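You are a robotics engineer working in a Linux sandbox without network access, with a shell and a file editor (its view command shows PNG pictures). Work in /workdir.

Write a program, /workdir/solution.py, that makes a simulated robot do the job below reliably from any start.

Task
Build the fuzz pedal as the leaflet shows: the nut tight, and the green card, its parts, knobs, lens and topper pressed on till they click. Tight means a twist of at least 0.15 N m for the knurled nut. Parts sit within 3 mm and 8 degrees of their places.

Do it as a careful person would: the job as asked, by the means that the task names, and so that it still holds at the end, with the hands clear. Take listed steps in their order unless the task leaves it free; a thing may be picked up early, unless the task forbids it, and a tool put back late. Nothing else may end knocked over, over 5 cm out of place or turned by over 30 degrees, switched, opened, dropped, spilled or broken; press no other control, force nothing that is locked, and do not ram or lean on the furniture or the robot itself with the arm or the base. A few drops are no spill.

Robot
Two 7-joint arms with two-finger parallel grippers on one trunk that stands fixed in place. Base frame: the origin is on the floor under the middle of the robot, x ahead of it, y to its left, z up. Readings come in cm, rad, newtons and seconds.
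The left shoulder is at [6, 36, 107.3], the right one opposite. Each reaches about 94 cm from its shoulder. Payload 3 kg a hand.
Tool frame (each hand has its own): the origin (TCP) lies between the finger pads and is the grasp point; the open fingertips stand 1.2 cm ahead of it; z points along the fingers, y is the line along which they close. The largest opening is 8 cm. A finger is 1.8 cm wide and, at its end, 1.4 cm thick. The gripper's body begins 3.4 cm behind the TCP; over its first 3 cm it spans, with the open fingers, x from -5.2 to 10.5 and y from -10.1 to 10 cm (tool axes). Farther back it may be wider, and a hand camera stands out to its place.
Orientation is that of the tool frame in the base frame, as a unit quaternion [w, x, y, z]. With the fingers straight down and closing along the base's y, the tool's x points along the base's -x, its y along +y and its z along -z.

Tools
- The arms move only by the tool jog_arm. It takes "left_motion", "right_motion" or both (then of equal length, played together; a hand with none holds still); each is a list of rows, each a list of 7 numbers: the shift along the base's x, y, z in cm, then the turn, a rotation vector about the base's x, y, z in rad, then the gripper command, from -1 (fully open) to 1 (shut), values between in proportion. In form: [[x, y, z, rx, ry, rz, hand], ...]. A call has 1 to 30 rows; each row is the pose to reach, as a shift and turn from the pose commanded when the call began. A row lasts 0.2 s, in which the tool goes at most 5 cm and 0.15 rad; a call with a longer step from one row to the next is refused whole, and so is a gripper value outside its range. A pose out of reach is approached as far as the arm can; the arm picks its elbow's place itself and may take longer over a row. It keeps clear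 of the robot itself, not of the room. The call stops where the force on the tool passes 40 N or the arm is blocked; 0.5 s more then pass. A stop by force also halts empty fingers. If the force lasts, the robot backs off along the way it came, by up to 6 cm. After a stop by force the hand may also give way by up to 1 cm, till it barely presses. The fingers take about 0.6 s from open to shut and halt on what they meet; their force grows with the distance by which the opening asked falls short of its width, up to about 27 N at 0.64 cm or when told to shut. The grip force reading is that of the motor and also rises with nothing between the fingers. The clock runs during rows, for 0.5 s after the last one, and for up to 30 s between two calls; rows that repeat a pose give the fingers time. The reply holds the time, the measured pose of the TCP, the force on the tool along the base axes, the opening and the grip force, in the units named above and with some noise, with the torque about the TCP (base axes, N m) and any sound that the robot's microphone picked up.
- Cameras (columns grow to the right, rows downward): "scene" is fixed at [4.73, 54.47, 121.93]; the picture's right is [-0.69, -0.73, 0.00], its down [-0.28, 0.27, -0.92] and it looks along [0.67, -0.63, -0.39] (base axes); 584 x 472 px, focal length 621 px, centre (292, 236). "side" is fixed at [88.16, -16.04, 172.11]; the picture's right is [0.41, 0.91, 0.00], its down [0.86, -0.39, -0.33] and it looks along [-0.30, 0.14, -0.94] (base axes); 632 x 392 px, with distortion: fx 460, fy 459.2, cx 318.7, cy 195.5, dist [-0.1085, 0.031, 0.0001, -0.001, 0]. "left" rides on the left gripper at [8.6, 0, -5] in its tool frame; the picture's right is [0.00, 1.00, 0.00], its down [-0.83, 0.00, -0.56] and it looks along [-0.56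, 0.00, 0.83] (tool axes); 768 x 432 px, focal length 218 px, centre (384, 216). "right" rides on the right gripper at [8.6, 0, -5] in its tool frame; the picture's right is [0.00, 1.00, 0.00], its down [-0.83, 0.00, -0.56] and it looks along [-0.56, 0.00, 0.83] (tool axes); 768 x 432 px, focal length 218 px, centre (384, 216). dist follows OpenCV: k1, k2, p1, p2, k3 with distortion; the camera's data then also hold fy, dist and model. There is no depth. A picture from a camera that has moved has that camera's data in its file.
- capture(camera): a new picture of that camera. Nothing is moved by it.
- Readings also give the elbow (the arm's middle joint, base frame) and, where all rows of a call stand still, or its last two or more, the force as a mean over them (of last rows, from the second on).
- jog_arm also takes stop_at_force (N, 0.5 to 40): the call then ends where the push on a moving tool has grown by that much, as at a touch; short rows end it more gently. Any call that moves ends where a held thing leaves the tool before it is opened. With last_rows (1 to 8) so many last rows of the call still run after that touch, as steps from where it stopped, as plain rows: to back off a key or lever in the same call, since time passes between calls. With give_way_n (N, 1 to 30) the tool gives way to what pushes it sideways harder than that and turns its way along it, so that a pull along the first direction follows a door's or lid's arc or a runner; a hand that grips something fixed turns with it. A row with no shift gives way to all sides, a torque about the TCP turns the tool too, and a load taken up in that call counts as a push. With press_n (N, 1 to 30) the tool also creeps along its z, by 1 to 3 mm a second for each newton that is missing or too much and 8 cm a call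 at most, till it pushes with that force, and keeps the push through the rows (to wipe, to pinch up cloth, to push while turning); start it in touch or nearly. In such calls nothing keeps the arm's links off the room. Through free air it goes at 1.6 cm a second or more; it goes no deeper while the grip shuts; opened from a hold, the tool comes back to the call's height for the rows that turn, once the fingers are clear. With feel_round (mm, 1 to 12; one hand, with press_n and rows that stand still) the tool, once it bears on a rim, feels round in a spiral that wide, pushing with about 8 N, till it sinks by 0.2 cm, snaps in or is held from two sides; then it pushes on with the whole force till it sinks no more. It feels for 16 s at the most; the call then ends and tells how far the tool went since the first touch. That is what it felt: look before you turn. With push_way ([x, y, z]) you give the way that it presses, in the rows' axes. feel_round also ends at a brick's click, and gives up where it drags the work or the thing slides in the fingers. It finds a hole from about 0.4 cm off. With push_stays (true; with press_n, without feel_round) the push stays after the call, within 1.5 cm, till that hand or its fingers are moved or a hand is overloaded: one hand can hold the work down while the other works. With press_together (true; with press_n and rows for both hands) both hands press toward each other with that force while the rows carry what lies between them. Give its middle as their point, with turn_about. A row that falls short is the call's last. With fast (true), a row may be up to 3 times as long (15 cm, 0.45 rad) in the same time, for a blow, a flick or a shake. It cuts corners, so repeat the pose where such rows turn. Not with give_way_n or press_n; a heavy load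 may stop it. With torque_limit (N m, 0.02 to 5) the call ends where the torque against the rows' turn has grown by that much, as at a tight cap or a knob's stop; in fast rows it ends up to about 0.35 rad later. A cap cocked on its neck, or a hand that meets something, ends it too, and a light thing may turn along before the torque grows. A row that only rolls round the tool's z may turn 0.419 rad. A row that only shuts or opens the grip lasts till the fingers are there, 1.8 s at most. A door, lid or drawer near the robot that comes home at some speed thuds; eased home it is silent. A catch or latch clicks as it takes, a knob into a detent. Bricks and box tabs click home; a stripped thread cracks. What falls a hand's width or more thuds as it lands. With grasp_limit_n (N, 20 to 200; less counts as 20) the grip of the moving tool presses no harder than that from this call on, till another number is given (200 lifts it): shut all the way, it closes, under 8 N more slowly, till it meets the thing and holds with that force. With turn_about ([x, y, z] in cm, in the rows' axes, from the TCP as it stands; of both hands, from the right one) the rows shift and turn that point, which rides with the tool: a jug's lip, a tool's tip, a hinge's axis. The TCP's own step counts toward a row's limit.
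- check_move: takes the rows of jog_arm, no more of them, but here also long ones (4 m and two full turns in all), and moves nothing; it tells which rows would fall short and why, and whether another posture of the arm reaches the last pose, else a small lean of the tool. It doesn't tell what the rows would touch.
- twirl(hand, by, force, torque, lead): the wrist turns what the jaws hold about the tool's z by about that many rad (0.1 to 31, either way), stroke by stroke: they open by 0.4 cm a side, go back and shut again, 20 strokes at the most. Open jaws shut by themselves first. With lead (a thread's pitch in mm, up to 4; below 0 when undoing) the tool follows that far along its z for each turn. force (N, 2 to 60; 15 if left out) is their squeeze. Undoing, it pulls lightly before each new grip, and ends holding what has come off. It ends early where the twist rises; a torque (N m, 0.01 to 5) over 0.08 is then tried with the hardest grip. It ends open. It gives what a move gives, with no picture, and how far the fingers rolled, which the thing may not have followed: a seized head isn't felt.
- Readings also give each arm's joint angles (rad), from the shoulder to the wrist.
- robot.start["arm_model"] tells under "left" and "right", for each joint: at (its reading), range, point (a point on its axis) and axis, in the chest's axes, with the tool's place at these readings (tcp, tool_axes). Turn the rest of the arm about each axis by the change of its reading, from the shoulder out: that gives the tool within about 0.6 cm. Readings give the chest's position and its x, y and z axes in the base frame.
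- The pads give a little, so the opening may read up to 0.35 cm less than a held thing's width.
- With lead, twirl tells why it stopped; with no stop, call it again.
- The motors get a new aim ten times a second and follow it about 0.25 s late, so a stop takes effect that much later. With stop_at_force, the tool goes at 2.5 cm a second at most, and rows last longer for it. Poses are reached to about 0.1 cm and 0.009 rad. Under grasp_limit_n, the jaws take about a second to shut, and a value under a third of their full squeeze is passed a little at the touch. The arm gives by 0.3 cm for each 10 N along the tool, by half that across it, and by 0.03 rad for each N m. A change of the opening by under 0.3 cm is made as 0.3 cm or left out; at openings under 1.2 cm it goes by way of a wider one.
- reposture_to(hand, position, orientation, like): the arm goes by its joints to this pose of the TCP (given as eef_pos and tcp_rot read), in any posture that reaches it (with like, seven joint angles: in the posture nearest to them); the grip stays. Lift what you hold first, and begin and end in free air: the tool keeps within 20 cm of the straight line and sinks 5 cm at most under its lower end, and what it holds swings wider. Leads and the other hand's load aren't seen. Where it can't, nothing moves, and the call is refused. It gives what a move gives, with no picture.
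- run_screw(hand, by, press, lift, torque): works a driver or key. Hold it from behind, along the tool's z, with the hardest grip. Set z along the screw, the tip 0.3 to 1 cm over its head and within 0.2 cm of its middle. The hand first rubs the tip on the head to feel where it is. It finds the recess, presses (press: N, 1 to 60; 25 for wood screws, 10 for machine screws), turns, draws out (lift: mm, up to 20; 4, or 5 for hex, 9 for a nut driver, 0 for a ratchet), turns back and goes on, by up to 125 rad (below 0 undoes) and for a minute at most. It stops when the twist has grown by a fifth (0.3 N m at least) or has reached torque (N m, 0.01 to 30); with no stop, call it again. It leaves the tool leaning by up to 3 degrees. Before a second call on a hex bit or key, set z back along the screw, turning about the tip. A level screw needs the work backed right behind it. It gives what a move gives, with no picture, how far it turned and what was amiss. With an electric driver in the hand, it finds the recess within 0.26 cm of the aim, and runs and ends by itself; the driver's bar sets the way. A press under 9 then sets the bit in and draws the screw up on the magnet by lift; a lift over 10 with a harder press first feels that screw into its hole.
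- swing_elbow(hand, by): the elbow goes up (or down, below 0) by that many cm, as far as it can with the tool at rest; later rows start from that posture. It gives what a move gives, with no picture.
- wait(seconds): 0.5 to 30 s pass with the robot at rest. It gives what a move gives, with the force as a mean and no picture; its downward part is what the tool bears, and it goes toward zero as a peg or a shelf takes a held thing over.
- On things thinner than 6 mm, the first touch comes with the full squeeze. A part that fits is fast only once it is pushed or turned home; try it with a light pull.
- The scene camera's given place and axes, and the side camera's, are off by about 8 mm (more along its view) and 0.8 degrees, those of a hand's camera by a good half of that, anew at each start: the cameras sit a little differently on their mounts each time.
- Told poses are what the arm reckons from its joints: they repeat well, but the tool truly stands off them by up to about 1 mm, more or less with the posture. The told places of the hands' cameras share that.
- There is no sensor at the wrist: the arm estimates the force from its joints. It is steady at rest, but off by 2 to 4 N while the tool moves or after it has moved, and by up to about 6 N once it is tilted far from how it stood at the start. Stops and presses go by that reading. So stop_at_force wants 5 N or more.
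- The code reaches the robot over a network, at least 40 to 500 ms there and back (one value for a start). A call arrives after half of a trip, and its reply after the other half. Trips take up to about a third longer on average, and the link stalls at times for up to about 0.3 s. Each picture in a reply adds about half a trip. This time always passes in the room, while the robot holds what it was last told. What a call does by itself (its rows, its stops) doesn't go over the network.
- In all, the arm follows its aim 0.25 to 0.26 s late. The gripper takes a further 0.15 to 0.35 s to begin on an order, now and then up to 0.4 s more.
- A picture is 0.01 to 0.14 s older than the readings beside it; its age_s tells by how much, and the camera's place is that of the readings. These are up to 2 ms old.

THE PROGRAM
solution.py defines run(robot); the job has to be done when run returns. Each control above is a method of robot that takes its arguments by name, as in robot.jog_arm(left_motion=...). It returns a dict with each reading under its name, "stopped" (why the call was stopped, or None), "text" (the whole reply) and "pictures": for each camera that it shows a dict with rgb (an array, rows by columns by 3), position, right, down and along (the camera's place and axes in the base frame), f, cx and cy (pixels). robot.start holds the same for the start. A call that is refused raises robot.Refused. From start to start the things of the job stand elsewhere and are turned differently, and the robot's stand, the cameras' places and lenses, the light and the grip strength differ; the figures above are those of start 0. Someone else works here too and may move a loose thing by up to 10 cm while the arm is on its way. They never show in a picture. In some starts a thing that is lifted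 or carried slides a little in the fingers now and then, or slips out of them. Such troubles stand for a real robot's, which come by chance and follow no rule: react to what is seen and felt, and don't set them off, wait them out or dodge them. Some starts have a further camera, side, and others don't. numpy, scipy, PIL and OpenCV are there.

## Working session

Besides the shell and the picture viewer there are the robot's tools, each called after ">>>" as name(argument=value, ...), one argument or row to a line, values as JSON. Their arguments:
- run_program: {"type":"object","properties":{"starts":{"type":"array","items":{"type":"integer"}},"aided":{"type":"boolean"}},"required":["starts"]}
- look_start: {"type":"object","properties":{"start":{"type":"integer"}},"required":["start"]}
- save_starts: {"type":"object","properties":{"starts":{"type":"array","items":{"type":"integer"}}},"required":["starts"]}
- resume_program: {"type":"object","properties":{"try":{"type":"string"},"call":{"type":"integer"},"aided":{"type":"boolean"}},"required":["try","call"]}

Start 0 reads:
time: 0.0
left_eef_pos: [60.84, 11.16, 107.42]
left_tcp_rot: [0.0, 0.0, 1.0, 0.0]
left_wrist_force: [0.0, 0.0, 0.0]
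left_torque: [0.0, 0.0, 0.0]
left_width: 8.0
left_gripper_force: 0.0
left_joint angles: [0.346, 0.161, 0.086, 1.855, -0.016, 1.126, 0.435]
left_elbow: [18.2, 30.91, 137.18]
right_eef_pos: [44.97, -29.87, 99.73]
right_tcp_rot: [0.001, 0.001, 1.0, 0.0]
right_wrist_force: [0.0, 0.0, 0.0]
right_torque: [0.0, 0.0, 0.0]
right_width: 8.0
right_gripper_force: 0.0
right_joint angles: [0.082, -0.365, 0.075, 2.662, 0.037, 0.843, 0.129]
right_elbow: [2.32, -35.69, 139.8]
chest position: [-0.01, 0.0, 107.3]
chest axes: [[1.0, -0.0004, 0.0], [0.0004, 1.0, 0.0], [0.0, 0.0, 1.0]]
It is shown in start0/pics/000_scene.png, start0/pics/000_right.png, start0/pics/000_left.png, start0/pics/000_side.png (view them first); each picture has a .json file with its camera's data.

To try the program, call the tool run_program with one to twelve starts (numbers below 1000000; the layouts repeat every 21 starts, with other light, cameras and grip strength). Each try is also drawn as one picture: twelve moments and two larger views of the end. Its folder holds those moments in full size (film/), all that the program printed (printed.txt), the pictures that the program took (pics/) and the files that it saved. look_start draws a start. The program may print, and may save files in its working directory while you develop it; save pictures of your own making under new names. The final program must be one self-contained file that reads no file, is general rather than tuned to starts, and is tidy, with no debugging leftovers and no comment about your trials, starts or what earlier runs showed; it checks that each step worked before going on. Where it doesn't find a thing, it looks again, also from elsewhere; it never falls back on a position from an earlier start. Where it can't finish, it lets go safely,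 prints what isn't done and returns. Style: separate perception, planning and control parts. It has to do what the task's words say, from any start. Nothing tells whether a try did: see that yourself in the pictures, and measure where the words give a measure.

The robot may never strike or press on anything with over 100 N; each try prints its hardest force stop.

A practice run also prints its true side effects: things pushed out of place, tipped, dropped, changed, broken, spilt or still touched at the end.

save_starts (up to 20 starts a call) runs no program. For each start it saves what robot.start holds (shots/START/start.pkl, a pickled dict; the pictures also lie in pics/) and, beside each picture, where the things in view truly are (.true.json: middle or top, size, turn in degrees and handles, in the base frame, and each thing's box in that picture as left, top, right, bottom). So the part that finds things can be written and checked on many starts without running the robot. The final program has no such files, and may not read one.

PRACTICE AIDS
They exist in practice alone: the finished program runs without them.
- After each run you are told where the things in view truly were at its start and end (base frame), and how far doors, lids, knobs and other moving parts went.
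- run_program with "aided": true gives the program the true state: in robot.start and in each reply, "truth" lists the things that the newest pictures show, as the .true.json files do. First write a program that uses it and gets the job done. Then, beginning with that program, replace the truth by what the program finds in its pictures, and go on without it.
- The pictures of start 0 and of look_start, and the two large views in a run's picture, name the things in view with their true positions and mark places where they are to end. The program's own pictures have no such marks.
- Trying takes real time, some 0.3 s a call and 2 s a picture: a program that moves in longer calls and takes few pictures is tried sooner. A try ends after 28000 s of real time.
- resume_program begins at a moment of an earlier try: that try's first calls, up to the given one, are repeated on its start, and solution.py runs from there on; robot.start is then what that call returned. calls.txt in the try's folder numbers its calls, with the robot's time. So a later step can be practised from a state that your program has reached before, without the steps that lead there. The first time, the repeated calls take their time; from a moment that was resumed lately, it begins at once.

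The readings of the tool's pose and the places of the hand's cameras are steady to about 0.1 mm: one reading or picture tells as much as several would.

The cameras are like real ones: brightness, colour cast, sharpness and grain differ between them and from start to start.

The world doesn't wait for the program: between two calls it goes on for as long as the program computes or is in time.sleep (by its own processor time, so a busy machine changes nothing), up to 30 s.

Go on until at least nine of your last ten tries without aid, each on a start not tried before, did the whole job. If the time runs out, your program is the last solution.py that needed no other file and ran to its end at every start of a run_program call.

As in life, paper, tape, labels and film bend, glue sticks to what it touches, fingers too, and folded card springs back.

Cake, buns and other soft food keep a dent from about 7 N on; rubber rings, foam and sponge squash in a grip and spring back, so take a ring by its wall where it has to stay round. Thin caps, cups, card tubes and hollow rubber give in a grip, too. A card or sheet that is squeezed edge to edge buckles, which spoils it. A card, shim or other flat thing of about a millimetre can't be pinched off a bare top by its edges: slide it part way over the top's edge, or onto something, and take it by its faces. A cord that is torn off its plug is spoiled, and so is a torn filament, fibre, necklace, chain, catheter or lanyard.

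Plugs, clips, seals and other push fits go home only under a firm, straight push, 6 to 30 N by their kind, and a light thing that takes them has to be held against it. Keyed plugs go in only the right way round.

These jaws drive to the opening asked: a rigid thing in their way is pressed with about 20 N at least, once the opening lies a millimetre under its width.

```bash
cd /workdir; ls -laR . | head -100; nproc; free -g; python3 -c "import cv2, numpy, scipy; print(cv2.__version__, numpy.__version__, scipy.__version__)"; python3 --version
```

```text
.:
total 16
drwxr-xr-x  4 agent agent 4096 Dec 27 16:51 .
drwxr-xr-x 22 root  root  4096 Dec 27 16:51 ..
drwxr-xr-x  2 agent agent 4096 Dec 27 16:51 pics
drwxr-xr-x  3 agent agent 4096 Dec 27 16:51 start0

./pics:
total 8
drwxr-xr-x 2 agent agent 4096 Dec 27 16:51 .
drwxr-xr-x 4 agent agent 4096 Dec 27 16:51 ..

./start0:
total 12
drwxr-xr-x 3 agent agent 4096 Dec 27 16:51 .
drwxr-xr-x 4 agent agent 4096 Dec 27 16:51 ..
drwxr-xr-x 2 agent agent 4096 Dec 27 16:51 pics

./start0/pics:
total 1852
drwxr-xr-x 2 agent agent   4096 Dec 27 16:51 .
drwxr-xr-x 3 agent agent   4096 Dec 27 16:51 ..
-rw-r--r-- 1 agent agent    194 Jan  1  1970 000_left.json
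-rw-r--r-- 1 agent agent 533389 Jan  1  1970 000_left.png
-rw-r--r-- 1 agent agent    191 Jan  1  1970 000_right.json
-rw-r--r-- 1 agent agent 471950 Jan  1  1970 000_right.png
-rw-r--r-- 1 agent agent    195 Jan  1  1970 000_scene.json
-rw-r--r-- 1 agent agent 446342 Jan  1  1970 000_scene.png
-rw-r--r-- 1 agent agent    273 Jan  1  1970 000_side.json
-rw-r--r-- 1 agent agent 410907 Jan  1  1970 000_side.png
2
               total        used        free      shared  buff/cache   available
Mem:               3           0           3           0           0           3
Swap:              0           0           0
4.12.0 2.3.5 1.16.1
Python 3.13.15
```

View /workdir/start0/pics/000_scene.png

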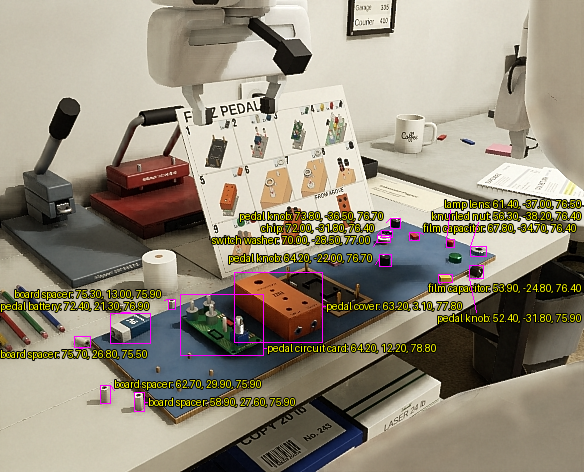

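View /workdir/start0/pics/000_right.png

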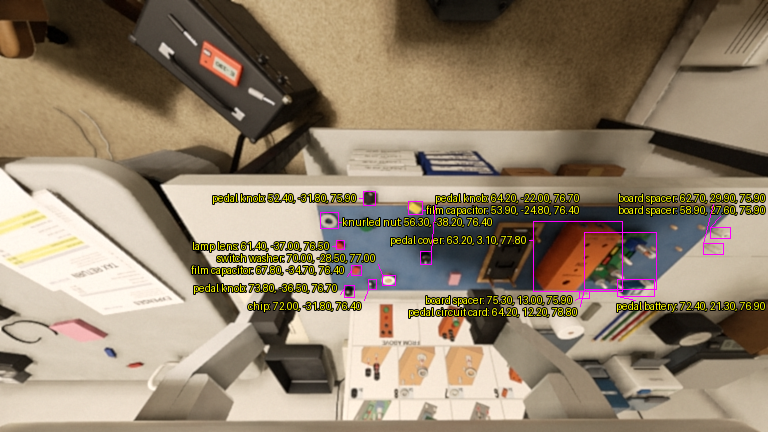

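View /workdir/start0/pics/000_left.png

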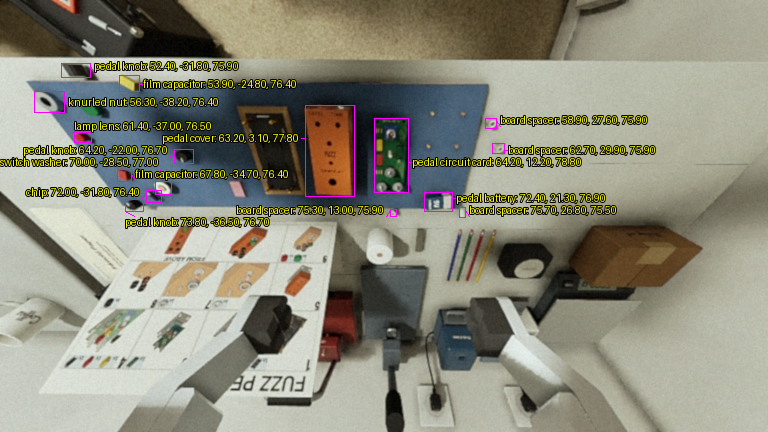

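View /workdir/start0/pics/000_side.png

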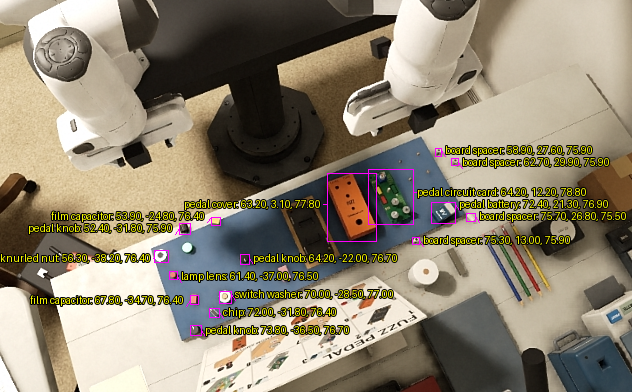

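>>> save_starts(
  starts=[0,1,2,3,4,5,6,7,8,9,10,11,12,13,14,15,16,17,18,19],
)

```text
shots/0: start.pkl, pics/000_scene.true.json, pics/000_right.true.json, pics/000_left.true.json, pics/000_side.true.json
shots/1: start.pkl, pics/000_scene.true.json, pics/000_right.true.json, pics/000_left.true.json, pics/000_side.true.json
shots/2: start.pkl, pics/000_scene.true.json, pics/000_right.true.json, pics/000_left.true.json, pics/000_side.true.json
shots/3: start.pkl, pics/000_scene.true.json, pics/000_right.true.json, pics/000_left.true.json, pics/000_side.true.json
shots/4: start.pkl, pics/000_scene.true.json, pics/000_right.true.json, pics/000_left.true.json, pics/000_side.true.json
shots/5: start.pkl, pics/000_scene.true.json, pics/000_right.true.json, pics/000_left.true.json, pics/000_side.true.json
shots/6: start.pkl, pics/000_scene.true.json, pics/000_right.true.json, pics/000_left.true.json, pics/000_side.true.json
shots/7: start.pkl, pics/000_scene.true.json, pics/000_right.true.json, pics/000_left.true.json, pics/000_side.true.json
shots/8: start.pkl, pics/000_scene.true.json, pics/000_right.true.json, pics/000_left.true.json, pics/000_side.true.json
shots/9: start.pkl, pics/000_scene.true.json, pics/000_right.true.json, pics/000_left.true.json, pics/000_side.true.json
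shots/10: start.pkl, pics/000_scene.true.json, pics/000_right.true.json, pics/000_left.true.json, pics/000_side.true.json
shots/11: start.pkl, pics/000_scene.true.json, pics/000_right.true.json, pics/000_left.true.json, pics/000_side.true.json
shots/12: start.pkl, pics/000_scene.true.json, pics/000_right.true.json, pics/000_left.true.json, pics/000_side.true.json
shots/13: start.pkl, pics/000_scene.true.json, pics/000_right.true.json, pics/000_left.true.json, pics/000_side.true.json
shots/14: start.pkl, pics/000_scene.true.json, pics/000_right.true.json, pics/000_left.true.json, pics/000_side.true.json
shots/15: start.pkl, pics/000_scene.true.json, pics/000_right.true.json, pics/000_left.true.json, pics/000_side.true.json
shots/16: start.pkl, pics/000_scene.true.json, pics/000_right.true.json, pics/000_left.true.json, pics/000_side.true.json
shots/17: start.pkl, pics/000_scene.true.json, pics/000_right.true.json, pics/000_left.true.json, pics/000_side.true.json
shots/18: start.pkl, pics/000_scene.true.json, pics/000_right.true.json, pics/000_left.true.json, pics/000_side.true.json
shots/19: start.pkl, pics/000_scene.true.json, pics/000_right.true.json, pics/000_left.true.json, pics/000_side.true.json
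```

```bash
cd /workdir; cat start0/pics/*.json; ls -R shots | head -40
```

```text
{"position": [52.26, 11.12, 112.51], "right": [0.0017, 1.0, 0.0006], "down": [0.8264, -0.0016, 0.5631], "along": [0.5631, -0.0005, -0.8264], "f": 218.1, "cx": 384.0, "cy": 216.0, "age_s": 0.113}{"position": [36.4, -29.89, 104.73], "right": [0.0023, 1.0, 0.001], "down": [0.8257, -0.0024, 0.564], "along": [0.564, -0.0004, -0.8258], "f": 218.1, "cx": 384.0, "cy": 216.0, "age_s": 0.136}{"position": [4.73, 54.47, 121.93], "right": [-0.6858, -0.7278, 0.0], "down": [-0.284, 0.2676, -0.9207], "along": [0.6701, -0.6314, -0.3902], "f": 621.4, "cx": 292.0, "cy": 236.0, "age_s": 0.115}{"position": [88.16, -16.04, 172.11], "right": [0.4099, 0.9121, 0.0], "down": [0.8609, -0.3869, -0.3304], "along": [-0.3013, 0.1354, -0.9439], "f": 460.0, "cx": 318.7, "cy": 195.5, "fy": 459.2, "dist": [-0.1085, 0.031, 0.0001, -0.001, 0], "model": "radial", "age_s": 0.136}shots:
0
1
10
11
12
13
14
15
16
17
18
19
2
3
4
5
6
7
8
9

shots/0:
pics
start.pkl

shots/0/pics:
000_left.json
000_left.png
000_left.true.json
000_right.json
000_right.png
000_right.true.json
000_scene.json
000_scene.png
000_scene.true.json
000_side.json
000_side.png
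000_side.true.json
```

```bash
cd /workdir; cat shots/0/pics/000_left.true.json; echo; python3 -c "
import pickle
s=pickle.load(open('shots/0/start.pkl','rb'))
for k,v in s.items():
    if k=='pictures':
        for c,p in v.items(): print(c,{a:(b if a!='rgb' else b.shape) for a,b in p.items()})
    else: print(k,':',v)
"
```

```text
{"time_s": 0.0, "things": [{"name": "pedal battery", "centre": [72.4, 21.3, 76.9], "size": [2.6, 4.8, 1.8], "yaw": 8.0, "tilt": 0, "foot_top_z": [76.0, 77.7], "box": [424, 192, 452, 211]}, {"name": "board spacer", "centre": [75.3, 13.0, 75.9], "size": [1.0, 1.0, 1.9], "yaw": -28.0, "tilt": 0, "foot_top_z": [75.0, 76.9], "box": [390, 209, 396, 216]}, {"name": "board spacer", "centre": [58.9, 27.6, 75.9], "size": [1.0, 1.0, 1.9], "yaw": 53.0, "tilt": 0, "foot_top_z": [75.0, 76.9], "box": [485, 118, 496, 128]}, {"name": "board spacer", "centre": [75.7, 26.8, 75.5], "size": [1.0, 1.0, 1.9], "yaw": -73.0, "tilt": 90, "foot_top_z": [74.8, 76.1], "box": [459, 207, 465, 217]}, {"name": "board spacer", "centre": [62.7, 29.9, 75.9], "size": [1.0, 1.0, 1.9], "yaw": -2.0, "tilt": 0, "foot_top_z": [75.0, 76.9], "box": [492, 143, 504, 153]}, {"name": "pedal cover", "centre": [63.2, 3.1, 77.8], "size": [5.8, 13.0, 3.7], "yaw": 87.0, "tilt": 0, "foot_top_z": [76.0, 79.7], "box": [305, 105, 354, 196]}, {"name": "switch washer", "centre": [70.0, -28.5, 77.0], "size": [2.4, 2.4, 0.3], "yaw": -90.0, "tilt": 0, "foot_top_z": [76.9, 77.2], "box": [155, 181, 171, 194]}, {"name": "pedal circuit card", "centre": [64.2, 12.2, 78.8], "size": [5.0, 12.2, 3.8], "yaw": -90.0, "tilt": 0, "foot_top_z": [76.9, 80.7], "box": [374, 118, 408, 192]}, {"name": "chip", "centre": [72.0, -31.8, 76.4], "size": [0.8, 2.0, 0.8], "yaw": 117.0, "tilt": 0, "foot_top_z": [76.0, 76.8], "box":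 [146, 190, 161, 202]}, {"name": "film capacitor", "centre": [67.8, -34.7, 76.4], "size": [0.8, 1.8, 1.2], "yaw": 66.0, "tilt": 90, "foot_top_z": [76.0, 76.8], "box": [117, 169, 131, 181]}, {"name": "film capacitor", "centre": [53.9, -24.8, 76.4], "size": [0.8, 1.8, 1.2], "yaw": -163.0, "tilt": 90, "foot_top_z": [76.0, 76.8], "box": [119, 75, 139, 91]}, {"name": "knurled nut", "centre": [56.3, -38.2, 76.4], "size": [2.6, 2.6, 0.8], "yaw": 90.0, "tilt": 0, "foot_top_z": [76.0, 76.8], "box": [34, 91, 64, 112]}, {"name": "pedal knob", "centre": [73.8, -36.5, 76.7], "size": [1.9, 1.9, 1.5], "yaw": 92.0, "tilt": 0, "foot_top_z": [76.0, 77.5], "box": [125, 199, 143, 211]}, {"name": "pedal knob", "centre": [64.2, -22.0, 76.7], "size": [1.9, 1.9, 1.5], "yaw": -90.0, "tilt": 0, "foot_top_z": [76.0, 77.5], "box": [174, 149, 193, 163]}, {"name": "pedal knob", "centre": [52.4, -31.8, 75.9], "size": [1.9, 1.9, 1.5], "yaw": -92.0, "tilt": 90, "foot_top_z": [74.6, 77.2], "box": [61, 63, 90, 77]}, {"name": "lamp lens", "centre": [61.4, -37.0, 76.5], "size": [1.3, 1.3, 1.1], "yaw": -15.0, "tilt": 0, "foot_top_z": [76.0, 77.1], "box": [74, 132, 91, 142]}]}
stopped : None
text : time: 0.0
left_eef_pos: [60.84, 11.16, 107.42]
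left_tcp_rot: [0.0, 0.0, 1.0, 0.0]
left_wrist_force: [0.0, 0.0, 0.0]
left_torque: [0.0, 0.0, 0.0]
left_width: 8.0
left_gripper_force: 0.0
left_joint angles: [0.346, 0.161, 0.086, 1.855, -0.016, 1.126, 0.435]
left_elbow: [18.2, 30.91, 137.18]
right_eef_pos: [44.97, -29.87, 99.73]
right_tcp_rot: [0.001, 0.001, 1.0, 0.0]
right_wrist_force: [0.0, 0.0, 0.0]
right_torque: [0.0, 0.0, 0.0]
right_width: 8.0
right_gripper_force: 0.0
right_joint angles: [0.082, -0.365, 0.075, 2.662, 0.037, 0.843, 0.129]
right_elbow: [2.32, -35.69, 139.8]
chest position: [-0.01, 0.0, 107.3]
chest axes: [[1.0, -0.0004, 0.0], [0.0004, 1.0, 0.0], [0.0, 0.0, 1.0]]
time : 0.0
left_eef_pos : [60.84, 11.16, 107.42]
left_tcp_rot : [0.0, 0.0, 1.0, 0.0]
left_wrist_force : [0.0, 0.0, 0.0]
left_torque : [0.0, 0.0, 0.0]
left_width : 8.0
left_gripper_force : 0.0
left_joint angles : [0.346, 0.161, 0.086, 1.855, -0.016, 1.126, 0.435]
left_elbow : [18.2, 30.91, 137.18]
right_eef_pos : [44.97, -29.87, 99.73]
right_tcp_rot : [0.001, 0.001, 1.0, 0.0]
right_wrist_force : [0.0, 0.0, 0.0]
right_torque : [0.0, 0.0, 0.0]
right_width : 8.0
right_gripper_force : 0.0
right_joint angles : [0.082, -0.365, 0.075, 2.662, 0.037, 0.843, 0.129]
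right_elbow : [2.32, -35.69, 139.8]
chest position : [-0.01, 0.0, 107.3]
chest axes : [[1.0, -0.0004, 0.0], [0.0004, 1.0, 0.0], [0.0, 0.0, 1.0]]
scene {'position': array([  4.73,  54.47, 121.93]), 'right': array([-0.6858, -0.7278,  0.    ]), 'down': array([-0.284 ,  0.2676, -0.9207]), 'along': array([ 0.6701, -0.6314, -0.3902]), 'f': 621.4, 'cx': 292.0, 'cy': 236.0, 'age_s': 0.115, 'rgb': (472, 584, 3)}
right {'position': array([ 36.4 , -29.89, 104.73]), 'right': array([0.0023, 1.    , 0.001 ]), 'down': array([ 0.8257, -0.0024,  0.564 ]), 'along': array([ 5.640e-01, -4.000e-04, -8.258e-01]), 'f': 218.1, 'cx': 384.0, 'cy': 216.0, 'age_s': 0.136, 'rgb': (432, 768, 3)}
left {'position': array([ 52.26,  11.12, 112.51]), 'right': array([1.7e-03, 1.0e+00, 6.0e-04]), 'down': array([ 0.8264, -0.0016,  0.5631]), 'along': array([ 5.631e-01, -5.000e-04, -8.264e-01]), 'f': 218.1, 'cx': 384.0, 'cy': 216.0, 'age_s': 0.113, 'rgb': (432, 768, 3)}
side {'position': array([ 88.16, -16.04, 172.11]), 'right': array([0.4099, 0.9121, 0.    ]), 'down': array([ 0.8609, -0.3869, -0.3304]), 'along': array([-0.3013,  0.1354, -0.9439]), 'f': 460.0, 'cx': 318.7, 'cy': 195.5, 'fy': 459.2, 'dist': array([-1.085e-01,  3.100e-02,  1.000e-04, -1.000e-03,  0.000e+00]), 'model': 'radial', 'age_s': 0.136, 'rgb': (392, 632, 3)}
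arm_model : {'left': {'at': [0.3447, 0.16022, 0.085, 1.85598, -0.01484, 1.12556, 0.43476], 'range': [[-2.86234, 2.86234], [-1.72788, 1.72788], [-2.86234, 2.86234], [0.10472, 3.03687], [-2.86234, 2.86234], [-0.57596, 3.12414], [-3.64774, 2.07694]], 'point': [[6.0, 36.0, 0.0], [6.0, 36.0, 0.0], [10.74, 34.3, 31.2], [18.15, 30.9, 29.88], [52.85, 14.9, 20.8], [52.85, 14.9, 20.8], [60.83, 11.19, 10.11]], 'axis': [[0.0, 0.0, -1.0], [0.338, 0.9412, 0.0], [-0.1501, 0.0539, -0.9872], [0.4155, 0.9095, -0.0135], [-0.8186, 0.3804, 0.4303], [0.4214, 0.9069, -0.0001], [-0.0002, 0.0002, 1.0]], 'slides': [False, False, False, False, False, False, False], 'tcp': [60.84, 11.19, 0.11], 'tool_axes': [[-1.0, 0.0002, -0.0002], [0.0002, 1.0, -0.0002], [0.0002, -0.0002, -1.0]]}, 'right': {'at': [0.08203, -0.36512, 0.07557, 2.66163, 0.0363, 0.84334, 0.12933], 'range': [[-2.86234, 2.86234], [-1.72788, 1.72788], [-2.86234, 2.86234], [0.10472, 3.03687], [-2.86234, 2.86234], [-0.57596, 3.12414], [-3.64774, 2.07694]], 'point': [[6.0, -36.0, 0.0], [6.0, -36.0, 0.0], [-5.24, -36.92, 29.52], [2.36, -35.67, 32.45], [36.23, -31.0, 13.12], [36.23, -31.0, 13.12], [44.97, -29.86, 2.43]], 'axis': [[0.0, 0.0, 1.0], [-0.0819, 0.9966, 0.0], [-0.3558, -0.0292, 0.9341], [-0.1519, 0.988, -0.0269], [0.7414, 0.0959, -0.6641], [-0.128, 0.9918, 0.0003], [0.001, 0.0004, -1.0]], 'slides': [False, False, False, False, False, False, False], 'tcp': [44.98, -29.86, -7.57], 'tool_axes': [[-1.0, 0.001, -0.001], [0.001, 1.0, 0.0004], [0.001, 0.0004, -1.0]]}}
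```

```bash
cd /workdir; mkdir -p tmp; python3 -c "
import cv2
a=cv2.imread('shots/0/pics/000_scene.png'); print(a.shape)
cv2.imwrite('tmp/a.png',cv2.resize(a[60:440,40:520],None,fx=3,fy=3,interpolation=cv2.INTER_CUBIC))
"
```

```text
(472, 584, 3)
```

View /workdir/tmp/a.png

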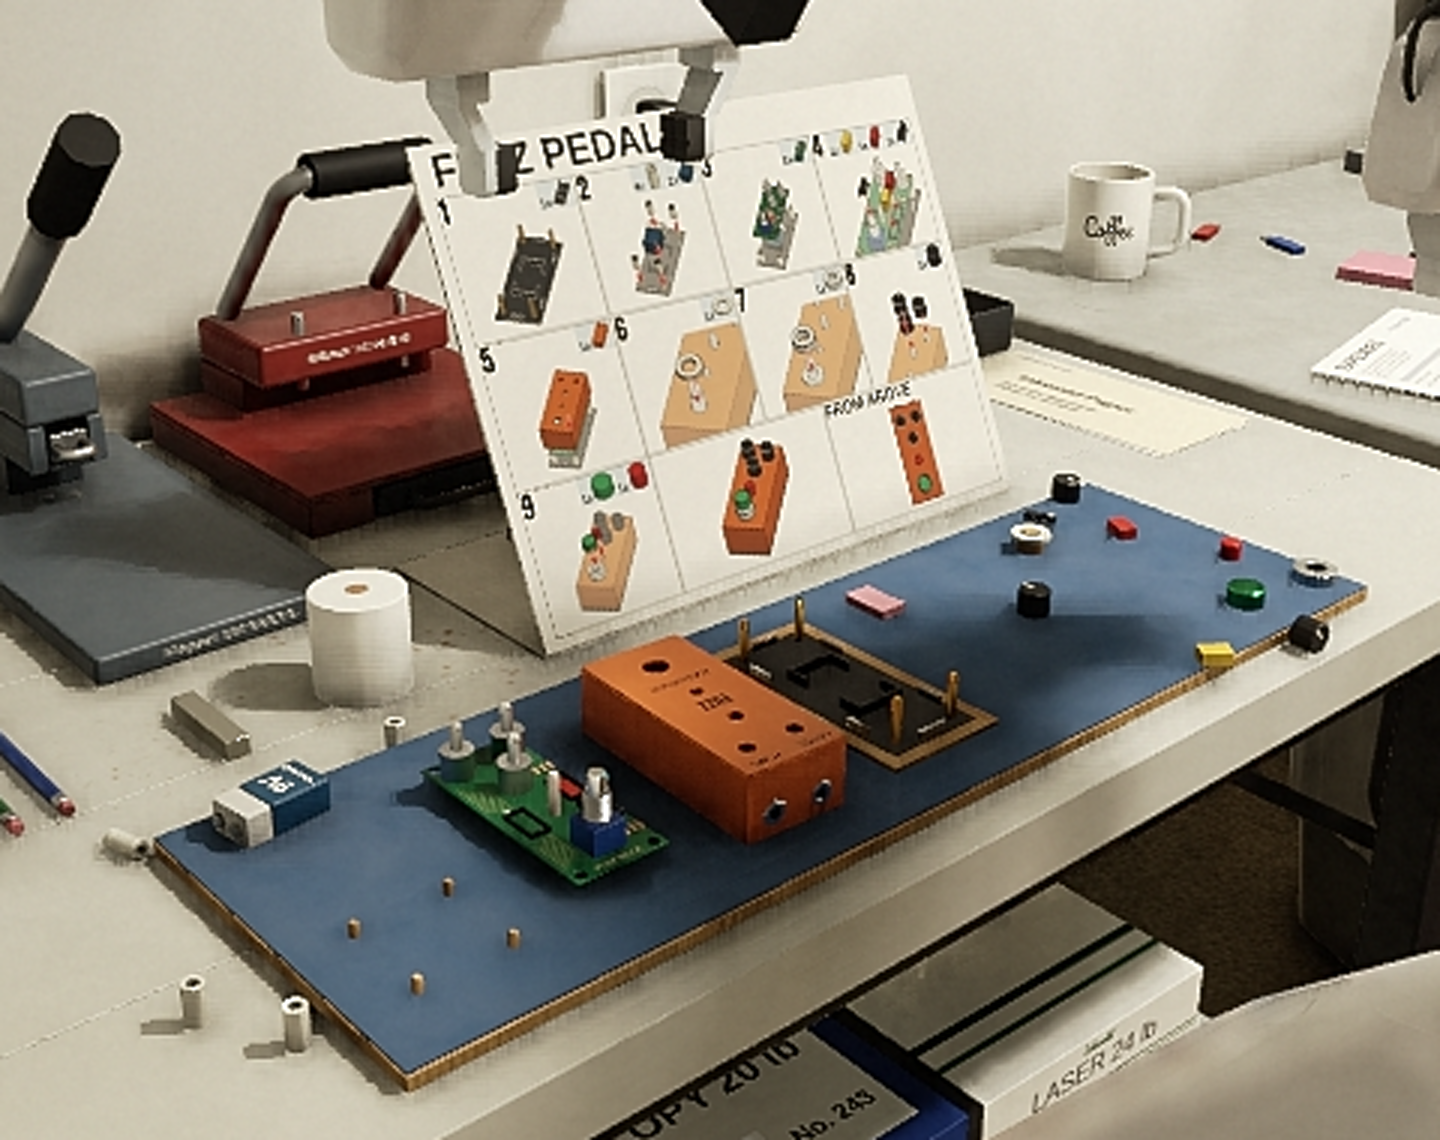

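```bash
cd /workdir; cat > tmp/list.py <<'E'
import json,glob,sys
for s in range(20):
    d={}
    for f in glob.glob(f'shots/{s}/pics/*.true.json'):
        for t in json.load(open(f))['things']:
            d[(t['name'],tuple(t.get('centre',t.get('top'))))]=t
    print('--- start',s, len(glob.glob(f'shots/{s}/pics/*.true.json')))
    for k in sorted(d):
        t=d[k]; 
        if s<4 or True: print('  %-20s'%t['name'],t['centre'],'yaw',t['yaw'],'tilt',t['tilt'],t['foot_top_z'], {a:b for a,b in t.items() if a not in('name','centre','yaw','tilt','foot_top_z','box','size')} or '')
E
python3 tmp/list.py > tmp/list.txt; head -110 tmp/list.txt; python3 - <<'E'
import json,glob
n={}
for f in glob.glob('/workdir/shots/*/pics/*.true.json'):
    for t in json.load(open(f))['things']:
        n.setdefault(t['name'],set()).add(tuple(t['size']))
for k,v in n.items(): print(k,v)
E
```

```text
--- start 0 4
  board spacer         [58.9, 27.6, 75.9] yaw 53.0 tilt 0 [75.0, 76.9] 
  board spacer         [62.7, 29.9, 75.9] yaw -2.0 tilt 0 [75.0, 76.9] 
  board spacer         [75.3, 13.0, 75.9] yaw -28.0 tilt 0 [75.0, 76.9] 
  board spacer         [75.7, 26.8, 75.5] yaw -73.0 tilt 90 [74.8, 76.1] 
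  chip                 [72.0, -31.8, 76.4] yaw 117.0 tilt 0 [76.0, 76.8] 
  film capacitor       [53.9, -24.8, 76.4] yaw -163.0 tilt 90 [76.0, 76.8] 
  film capacitor       [67.8, -34.7, 76.4] yaw 66.0 tilt 90 [76.0, 76.8] 
  knurled nut          [56.3, -38.2, 76.4] yaw 90.0 tilt 0 [76.0, 76.8] 
  lamp lens            [61.4, -37.0, 76.5] yaw -15.0 tilt 0 [76.0, 77.1] 
  pedal battery        [72.4, 21.3, 76.9] yaw 8.0 tilt 0 [76.0, 77.7] 
  pedal circuit card   [64.2, 12.2, 78.8] yaw -90.0 tilt 0 [76.9, 80.7] 
  pedal cover          [63.2, 3.1, 77.8] yaw 87.0 tilt 0 [76.0, 79.7] 
  pedal knob           [52.4, -31.8, 75.9] yaw -92.0 tilt 90 [74.6, 77.2] 
  pedal knob           [64.2, -22.0, 76.7] yaw -90.0 tilt 0 [76.0, 77.5] 
  pedal knob           [73.8, -36.5, 76.7] yaw 92.0 tilt 0 [76.0, 77.5] 
  switch washer        [70.0, -28.5, 77.0] yaw -90.0 tilt 0 [76.9, 77.2] 
--- start 1 4
  board spacer         [53.1, 9.2, 75.9] yaw -169.0 tilt 0 [75.0, 76.9] 
  board spacer         [54.9, 18.6, 76.9] yaw 160.0 tilt 0 [76.0, 77.9] 
  board spacer         [57.1, 27.0, 75.9] yaw 142.0 tilt 0 [75.0, 76.9] 
  board spacer         [73.1, 11.2, 76.9] yaw -137.0 tilt 0 [76.0, 77.9] 
  chip                 [53.8, -30.0, 76.4] yaw -46.0 tilt 0 [76.0, 76.8] 
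  film capacitor       [64.4, -20.5, 76.6] yaw -90.0 tilt 0 [76.0, 77.2] 
  film capacitor       [76.0, -25.9, 75.6] yaw 7.0 tilt 180 [75.0, 76.2] 
  knurled nut          [58.3, -44.2, 76.4] yaw 13.0 tilt 0 [76.0, 76.8] 
  lamp lens            [64.7, -43.5, 76.5] yaw 122.0 tilt 0 [76.0, 77.1] 
  pedal battery        [71.1, 18.6, 76.9] yaw -95.0 tilt 0 [76.0, 77.7] 
  pedal circuit card   [64.2, 7.2, 78.8] yaw -90.0 tilt 0 [76.9, 80.7] 
  pedal cover          [62.2, -4.3, 77.8] yaw -90.0 tilt 0 [76.0, 79.7] 
  pedal knob           [52.3, -39.3, 75.7] yaw 28.0 tilt 0 [75.0, 76.5] 
  pedal knob           [52.3, -19.9, 75.7] yaw -121.0 tilt 0 [75.0, 76.5] 
  pedal knob           [57.3, -36.0, 76.7] yaw 53.0 tilt 0 [76.0, 77.5] 
  switch washer        [70.0, -33.5, 77.0] yaw -90.0 tilt 0 [76.9, 77.2] 
--- start 2 4
  board spacer         [44.2, 32.0, 75.9] yaw -14.0 tilt 0 [75.0, 76.9] 
  board spacer         [47.5, 30.4, 76.9] yaw 28.0 tilt 0 [76.0, 77.9] 
  board spacer         [58.2, 23.2, 76.9] yaw -163.0 tilt 0 [76.0, 77.9] 
  board spacer         [65.4, 15.4, 75.9] yaw 17.0 tilt 0 [75.0, 76.9] 
  chip                 [64.3, -26.6, 76.4] yaw 51.0 tilt 0 [76.0, 76.8] 
  film capacitor       [57.5, -32.1, 76.4] yaw 166.0 tilt 90 [76.0, 76.8] 
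  film capacitor       [62.7, -30.4, 76.4] yaw 158.0 tilt 90 [76.0, 76.8] 
  knurled nut          [52.2, -28.4, 76.4] yaw 71.0 tilt 0 [76.0, 76.8] 
  lamp lens            [65.8, -12.1, 75.6] yaw -92.0 tilt 90 [74.9, 76.4] 
  pedal battery        [62.6, 30.5, 76.9] yaw -147.0 tilt 0 [76.0, 77.7] 
  pedal circuit card   [54.2, 17.2, 78.8] yaw -90.0 tilt 0 [76.9, 80.7] 
  pedal cover          [54.2, 8.8, 77.8] yaw -90.0 tilt 0 [76.0, 79.7] 
  pedal knob           [41.6, -12.6, 75.9] yaw -78.0 tilt 90 [74.8, 77.0] 
  pedal knob           [42.6, -15.5, 75.7] yaw -20.0 tilt 0 [75.0, 76.5] 
  pedal knob           [60.0, -17.0, 76.7] yaw -90.0 tilt 0 [76.0, 77.5] 
  switch washer        [60.0, -23.5, 77.0] yaw -90.0 tilt 0 [76.9, 77.2] 
--- start 3 4
  board spacer         [50.4, 25.0, 76.9] yaw -99.0 tilt 0 [76.0, 77.9] 
  board spacer         [52.6, 31.6, 75.9] yaw -110.0 tilt 0 [75.0, 76.9] 
  board spacer         [56.4, 28.2, 75.9] yaw -35.0 tilt 0 [75.0, 76.9] 
  board spacer         [65.5, 27.9, 75.9] yaw -61.0 tilt 0 [75.0, 76.9] 
  chip                 [65.4, -15.5, 77.0] yaw -90.0 tilt 0 [76.6, 77.4] 
  film capacitor       [50.1, -36.7, 76.4] yaw -128.0 tilt 90 [76.0, 76.8] 
  film capacitor       [56.7, -38.9, 76.4] yaw 38.0 tilt 90 [76.0, 76.8] 
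  knurled nut          [59.2, -28.5, 76.4] yaw -90.0 tilt 0 [76.0, 76.8] 
  lamp lens            [68.0, -36.8, 76.5] yaw -167.0 tilt 0 [76.0, 77.1] 
  pedal battery        [72.5, 18.0, 75.9] yaw -12.0 tilt 0 [75.0, 76.7] 
  pedal circuit card   [59.2, 12.2, 78.8] yaw -90.0 tilt 0 [76.9, 80.7] 
  pedal cover          [59.2, 3.8, 77.8] yaw -90.0 tilt 0 [76.0, 79.7] 
  pedal knob           [51.4, -31.1, 76.7] yaw 24.0 tilt 0 [76.0, 77.5] 
  pedal knob           [58.4, -34.7, 76.7] yaw 85.0 tilt 0 [76.0, 77.5] 
  pedal knob           [64.1, -34.7, 76.7] yaw -142.0 tilt 0 [76.0, 77.5] 
  switch washer        [65.0, -28.5, 77.0] yaw -90.0 tilt 0 [76.9, 77.2] 
--- start 4 4
  board spacer         [44.1, 13.2, 76.9] yaw 135.0 tilt 0 [76.0, 77.9] 
  board spacer         [45.4, 25.5, 75.9] yaw -29.0 tilt 0 [75.0, 76.9] 
  board spacer         [45.5, 4.1, 76.9] yaw 65.0 tilt 0 [76.0, 77.9] 
  board spacer         [58.4, 11.9, 76.9] yaw -145.0 tilt 0 [76.0, 77.9] 
  chip                 [64.5, -11.9, 76.4] yaw 42.0 tilt 0 [76.0, 76.8] 
  film capacitor       [42.7, -31.5, 75.4] yaw 19.0 tilt 90 [75.0, 75.8] 
  film capacitor       [44.8, -12.0, 76.4] yaw 105.0 tilt 90 [76.0, 76.8] 
  knurled nut          [44.1, -42.8, 76.4] yaw 0.0 tilt 0 [76.0, 76.8] 
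  lamp lens            [50.0, -42.8, 76.5] yaw -170.0 tilt 0 [76.0, 77.1] 
  pedal battery        [67.4, 17.2, 75.9] yaw -103.0 tilt 0 [75.0, 76.7] 
  pedal circuit card   [54.2, 7.2, 78.8] yaw -90.0 tilt 0 [76.9, 80.7] 
  pedal cover          [54.2, -1.2, 77.8] yaw -90.0 tilt 0 [76.0, 79.7] 
  pedal knob           [41.7, -21.6, 75.9] yaw 99.0 tilt 90 [74.6, 77.2] 
  pedal knob           [53.7, -39.0, 76.7] yaw -159.0 tilt 0 [76.0, 77.5] 
  pedal knob           [60.1, -39.4, 76.7] yaw 173.0 tilt 0 [76.0, 77.5] 
  switch washer        [60.0, -33.5, 77.0] yaw -90.0 tilt 0 [76.9, 77.2] 
--- start 5 4
  board spacer         [59.2, 38.7, 75.9] yaw 8.0 tilt 0 [75.0, 76.9] 
  board spacer         [78.0, 17.8, 76.9] yaw 7.0 tilt 0 [76.0, 77.9] 
  board spacer         [79.7, 38.9, 75.9] yaw 42.0 tilt 0 [75.0, 76.9] 
  board spacer         [81.7, 20.4, 75.9] yaw 123.0 tilt 0 [75.0, 76.9] 
  chip                 [75.4, -5.5, 77.0] yaw -90.0 tilt 0 [76.6, 77.4] 
  film capacitor       [56.4, -9.0, 75.4] yaw -52.0 tilt 90 [75.0, 75.8] 
  film capacitor       [71.2, -27.9, 76.4] yaw 79.0 tilt 90 [76.0, 76.8] 
  knurled nut          [57.7, -21.0, 75.9] yaw -65.0 tilt 27 [74.8, 77.1] 
  lamp lens            [60.5, -26.9, 76.5] yaw 49.0 tilt 0 [76.0, 77.1] 
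  pedal battery        [59.8, 31.5, 76.9] yaw 132.0 tilt 0 [76.0, 77.7] 
  pedal circuit card   [69.2, 22.2, 78.8] yaw -90.0 tilt 0 [76.9, 80.7] 
  pedal cover          [69.2, 13.8, 77.8] yaw -90.0 tilt 0 [76.0, 79.7] 
  pedal knob           [67.8, -24.1, 76.7] yaw 57.0 tilt 0 [76.0, 77.5] 
  pedal knob           [75.4, -25.2, 76.7] yaw 121.0 tilt 0 [76.0, 77.5] 
  pedal knob           [76.4, -29.1, 76.7] yaw 118.0 tilt 0 [76.0, 77.5] 
  switch washer        [75.0, -18.5, 77.0] yaw -90.0 tilt 0 [76.9, 77.2] 
--- start 6 4
  board spacer         [55.3, 39.4, 75.9] yaw 24.0 tilt 0 [75.0, 76.9] 
  board spacer         [63.9, 36.9, 75.9] yaw 79.0 tilt 0 [75.0, 76.9] 
  board spacer         [65.8, 21.3, 75.9] yaw -32.0 tilt 0 [75.0, 76.9] 
  board spacer         [66.0, 28.2, 75.9] yaw -68.0 tilt 0 [75.0, 76.9] 
  chip                 [64.2, 3.2, 76.4] yaw 58.0 tilt 0 [76.0, 76.8] 
  film capacitor       [48.4, -5.5, 76.6] yaw -90.0 tilt 0 [76.0, 77.2] 
  film capacitor       [65.8, -17.9, 75.6] yaw 0.0 tilt 0 [75.0, 76.2] 
pedal battery {(2.6, 4.8, 1.8)}
board spacer {(1.0, 1.0, 1.9)}
pedal cover {(5.8, 13.0, 3.7)}
switch washer {(2.4, 2.4, 0.3)}
pedal circuit card {(5.0, 12.2, 3.8)}
chip {(0.8, 2.0, 0.8)}
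film capacitor {(0.8, 1.8, 1.2)}
knurled nut {(2.6, 2.6, 0.8)}
pedal knob {(1.9, 1.9, 1.5)}
lamp lens {(1.3, 1.3, 1.1)}
```

```bash
cd /workdir; python3 -c "
import cv2,numpy as np
ims=[]
for s in range(1,13):
    a=cv2.imread(f'shots/{s}/pics/000_scene.png'); print(s,a.shape)
    a=cv2.resize(a,(584,int(584*a.shape[0]/a.shape[1])))
    b=np.zeros((472,584,3),np.uint8); h=min(472,a.shape[0]); b[:h]=a[:h]
    cv2.putText(b,str(s),(5,25),0,0.9,(0,0,255),2); ims.append(b)
cv2.imwrite('tmp/a.png',np.vstack([np.hstack(ims[i*3:i*3+3]) for i in range(4)]))
"
```

```text
1 (472, 584, 3)
2 (472, 584, 3)
3 (472, 584, 3)
4 (472, 584, 3)
5 (472, 584, 3)
6 (472, 584, 3)
7 (472, 584, 3)
8 (472, 584, 3)
9 (472, 584, 3)
10 (472, 584, 3)
11 (472, 584, 3)
12 (472, 584, 3)
```

View /workdir/tmp/a.png

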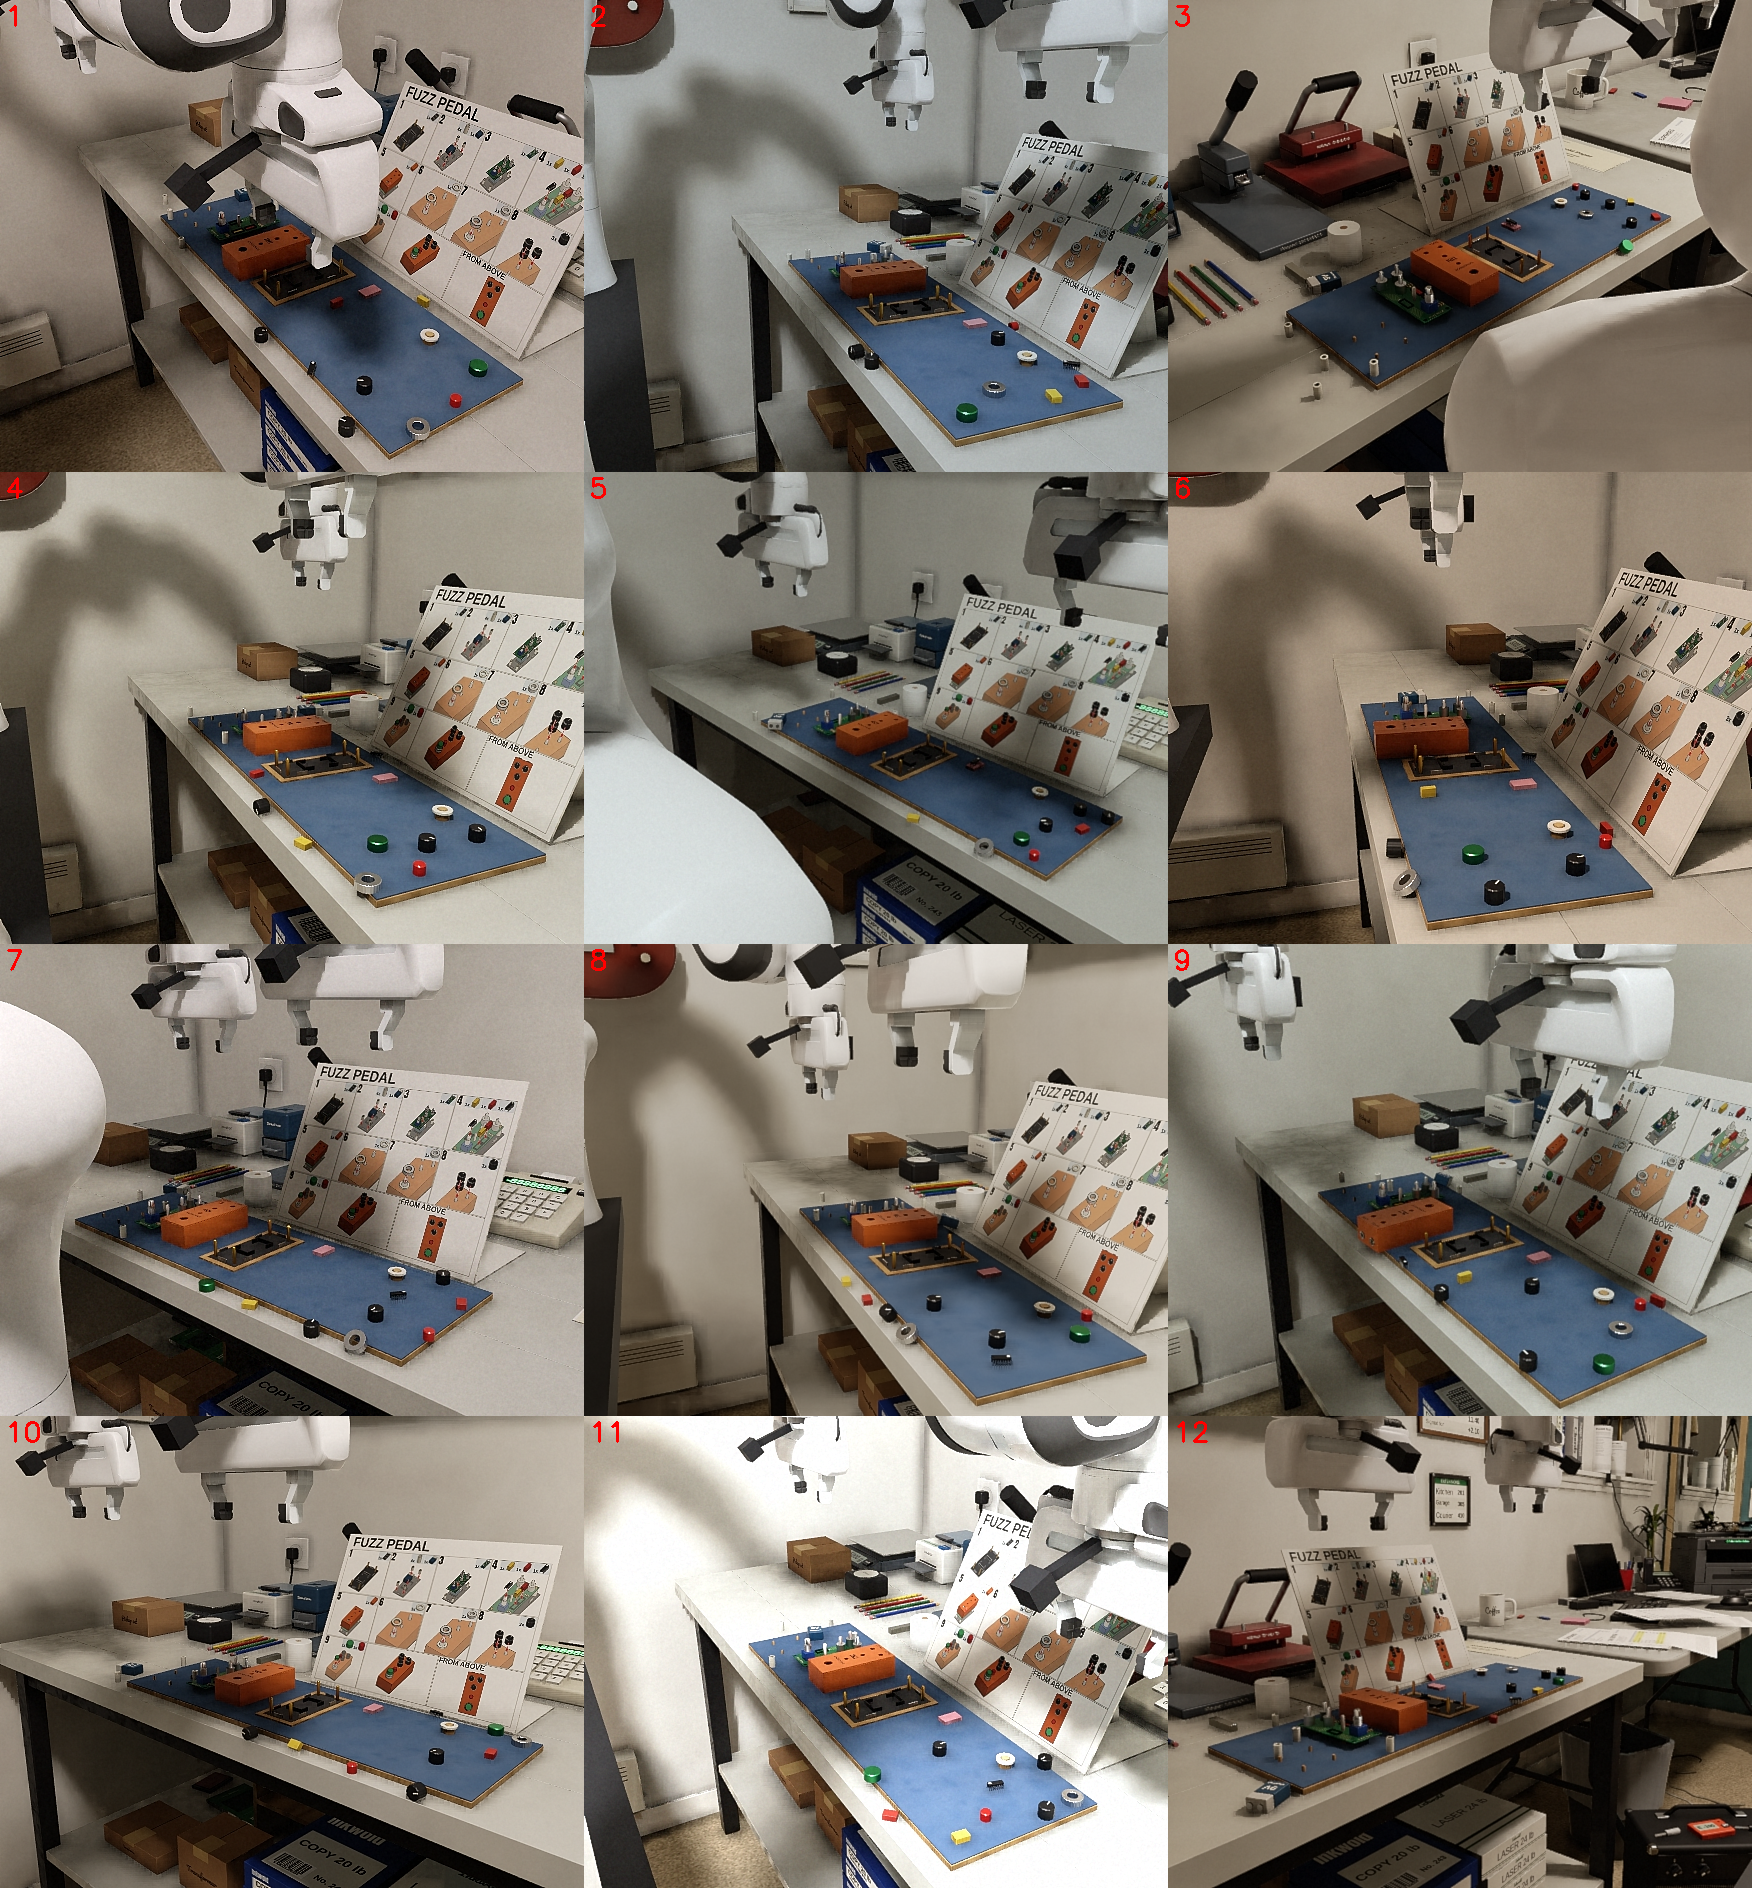

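>>> save_starts(
  starts=[20,21,22,23,24,25,26,27,28,29,30,31,32,33,34,35,36,37,38,39],
)

```text
shots/20: start.pkl, pics/000_scene.true.json, pics/000_right.true.json, pics/000_left.true.json, pics/000_side.true.json
shots/21: start.pkl, pics/000_scene.true.json, pics/000_right.true.json, pics/000_left.true.json, pics/000_side.true.json
shots/22: start.pkl, pics/000_scene.true.json, pics/000_right.true.json, pics/000_left.true.json, pics/000_side.true.json
shots/23: start.pkl, pics/000_scene.true.json, pics/000_right.true.json, pics/000_left.true.json, pics/000_side.true.json
shots/24: start.pkl, pics/000_scene.true.json, pics/000_right.true.json, pics/000_left.true.json, pics/000_side.true.json
shots/25: start.pkl, pics/000_scene.true.json, pics/000_right.true.json, pics/000_left.true.json, pics/000_side.true.json
shots/26: start.pkl, pics/000_scene.true.json, pics/000_right.true.json, pics/000_left.true.json, pics/000_side.true.json
shots/27: start.pkl, pics/000_scene.true.json, pics/000_right.true.json, pics/000_left.true.json, pics/000_side.true.json
shots/28: start.pkl, pics/000_scene.true.json, pics/000_right.true.json, pics/000_left.true.json, pics/000_side.true.json
shots/29: start.pkl, pics/000_scene.true.json, pics/000_right.true.json, pics/000_left.true.json, pics/000_side.true.json
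shots/30: start.pkl, pics/000_scene.true.json, pics/000_right.true.json, pics/000_left.true.json, pics/000_side.true.json
shots/31: start.pkl, pics/000_scene.true.json, pics/000_right.true.json, pics/000_left.true.json, pics/000_side.true.json
shots/32: start.pkl, pics/000_scene.true.json, pics/000_right.true.json, pics/000_left.true.json, pics/000_side.true.json
shots/33: start.pkl, pics/000_scene.true.json, pics/000_right.true.json, pics/000_left.true.json, pics/000_side.true.json
shots/34: start.pkl, pics/000_scene.true.json, pics/000_right.true.json, pics/000_left.true.json, pics/000_side.true.json
shots/35: start.pkl, pics/000_scene.true.json, pics/000_right.true.json, pics/000_left.true.json, pics/000_side.true.json
shots/36: start.pkl, pics/000_scene.true.json, pics/000_right.true.json, pics/000_left.true.json, pics/000_side.true.json
shots/37: start.pkl, pics/000_scene.true.json, pics/000_right.true.json, pics/000_left.true.json, pics/000_side.true.json
shots/38: start.pkl, pics/000_scene.true.json, pics/000_right.true.json, pics/000_left.true.json, pics/000_side.true.json
shots/39: start.pkl, pics/000_scene.true.json, pics/000_right.true.json, pics/000_left.true.json, pics/000_side.true.json
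```

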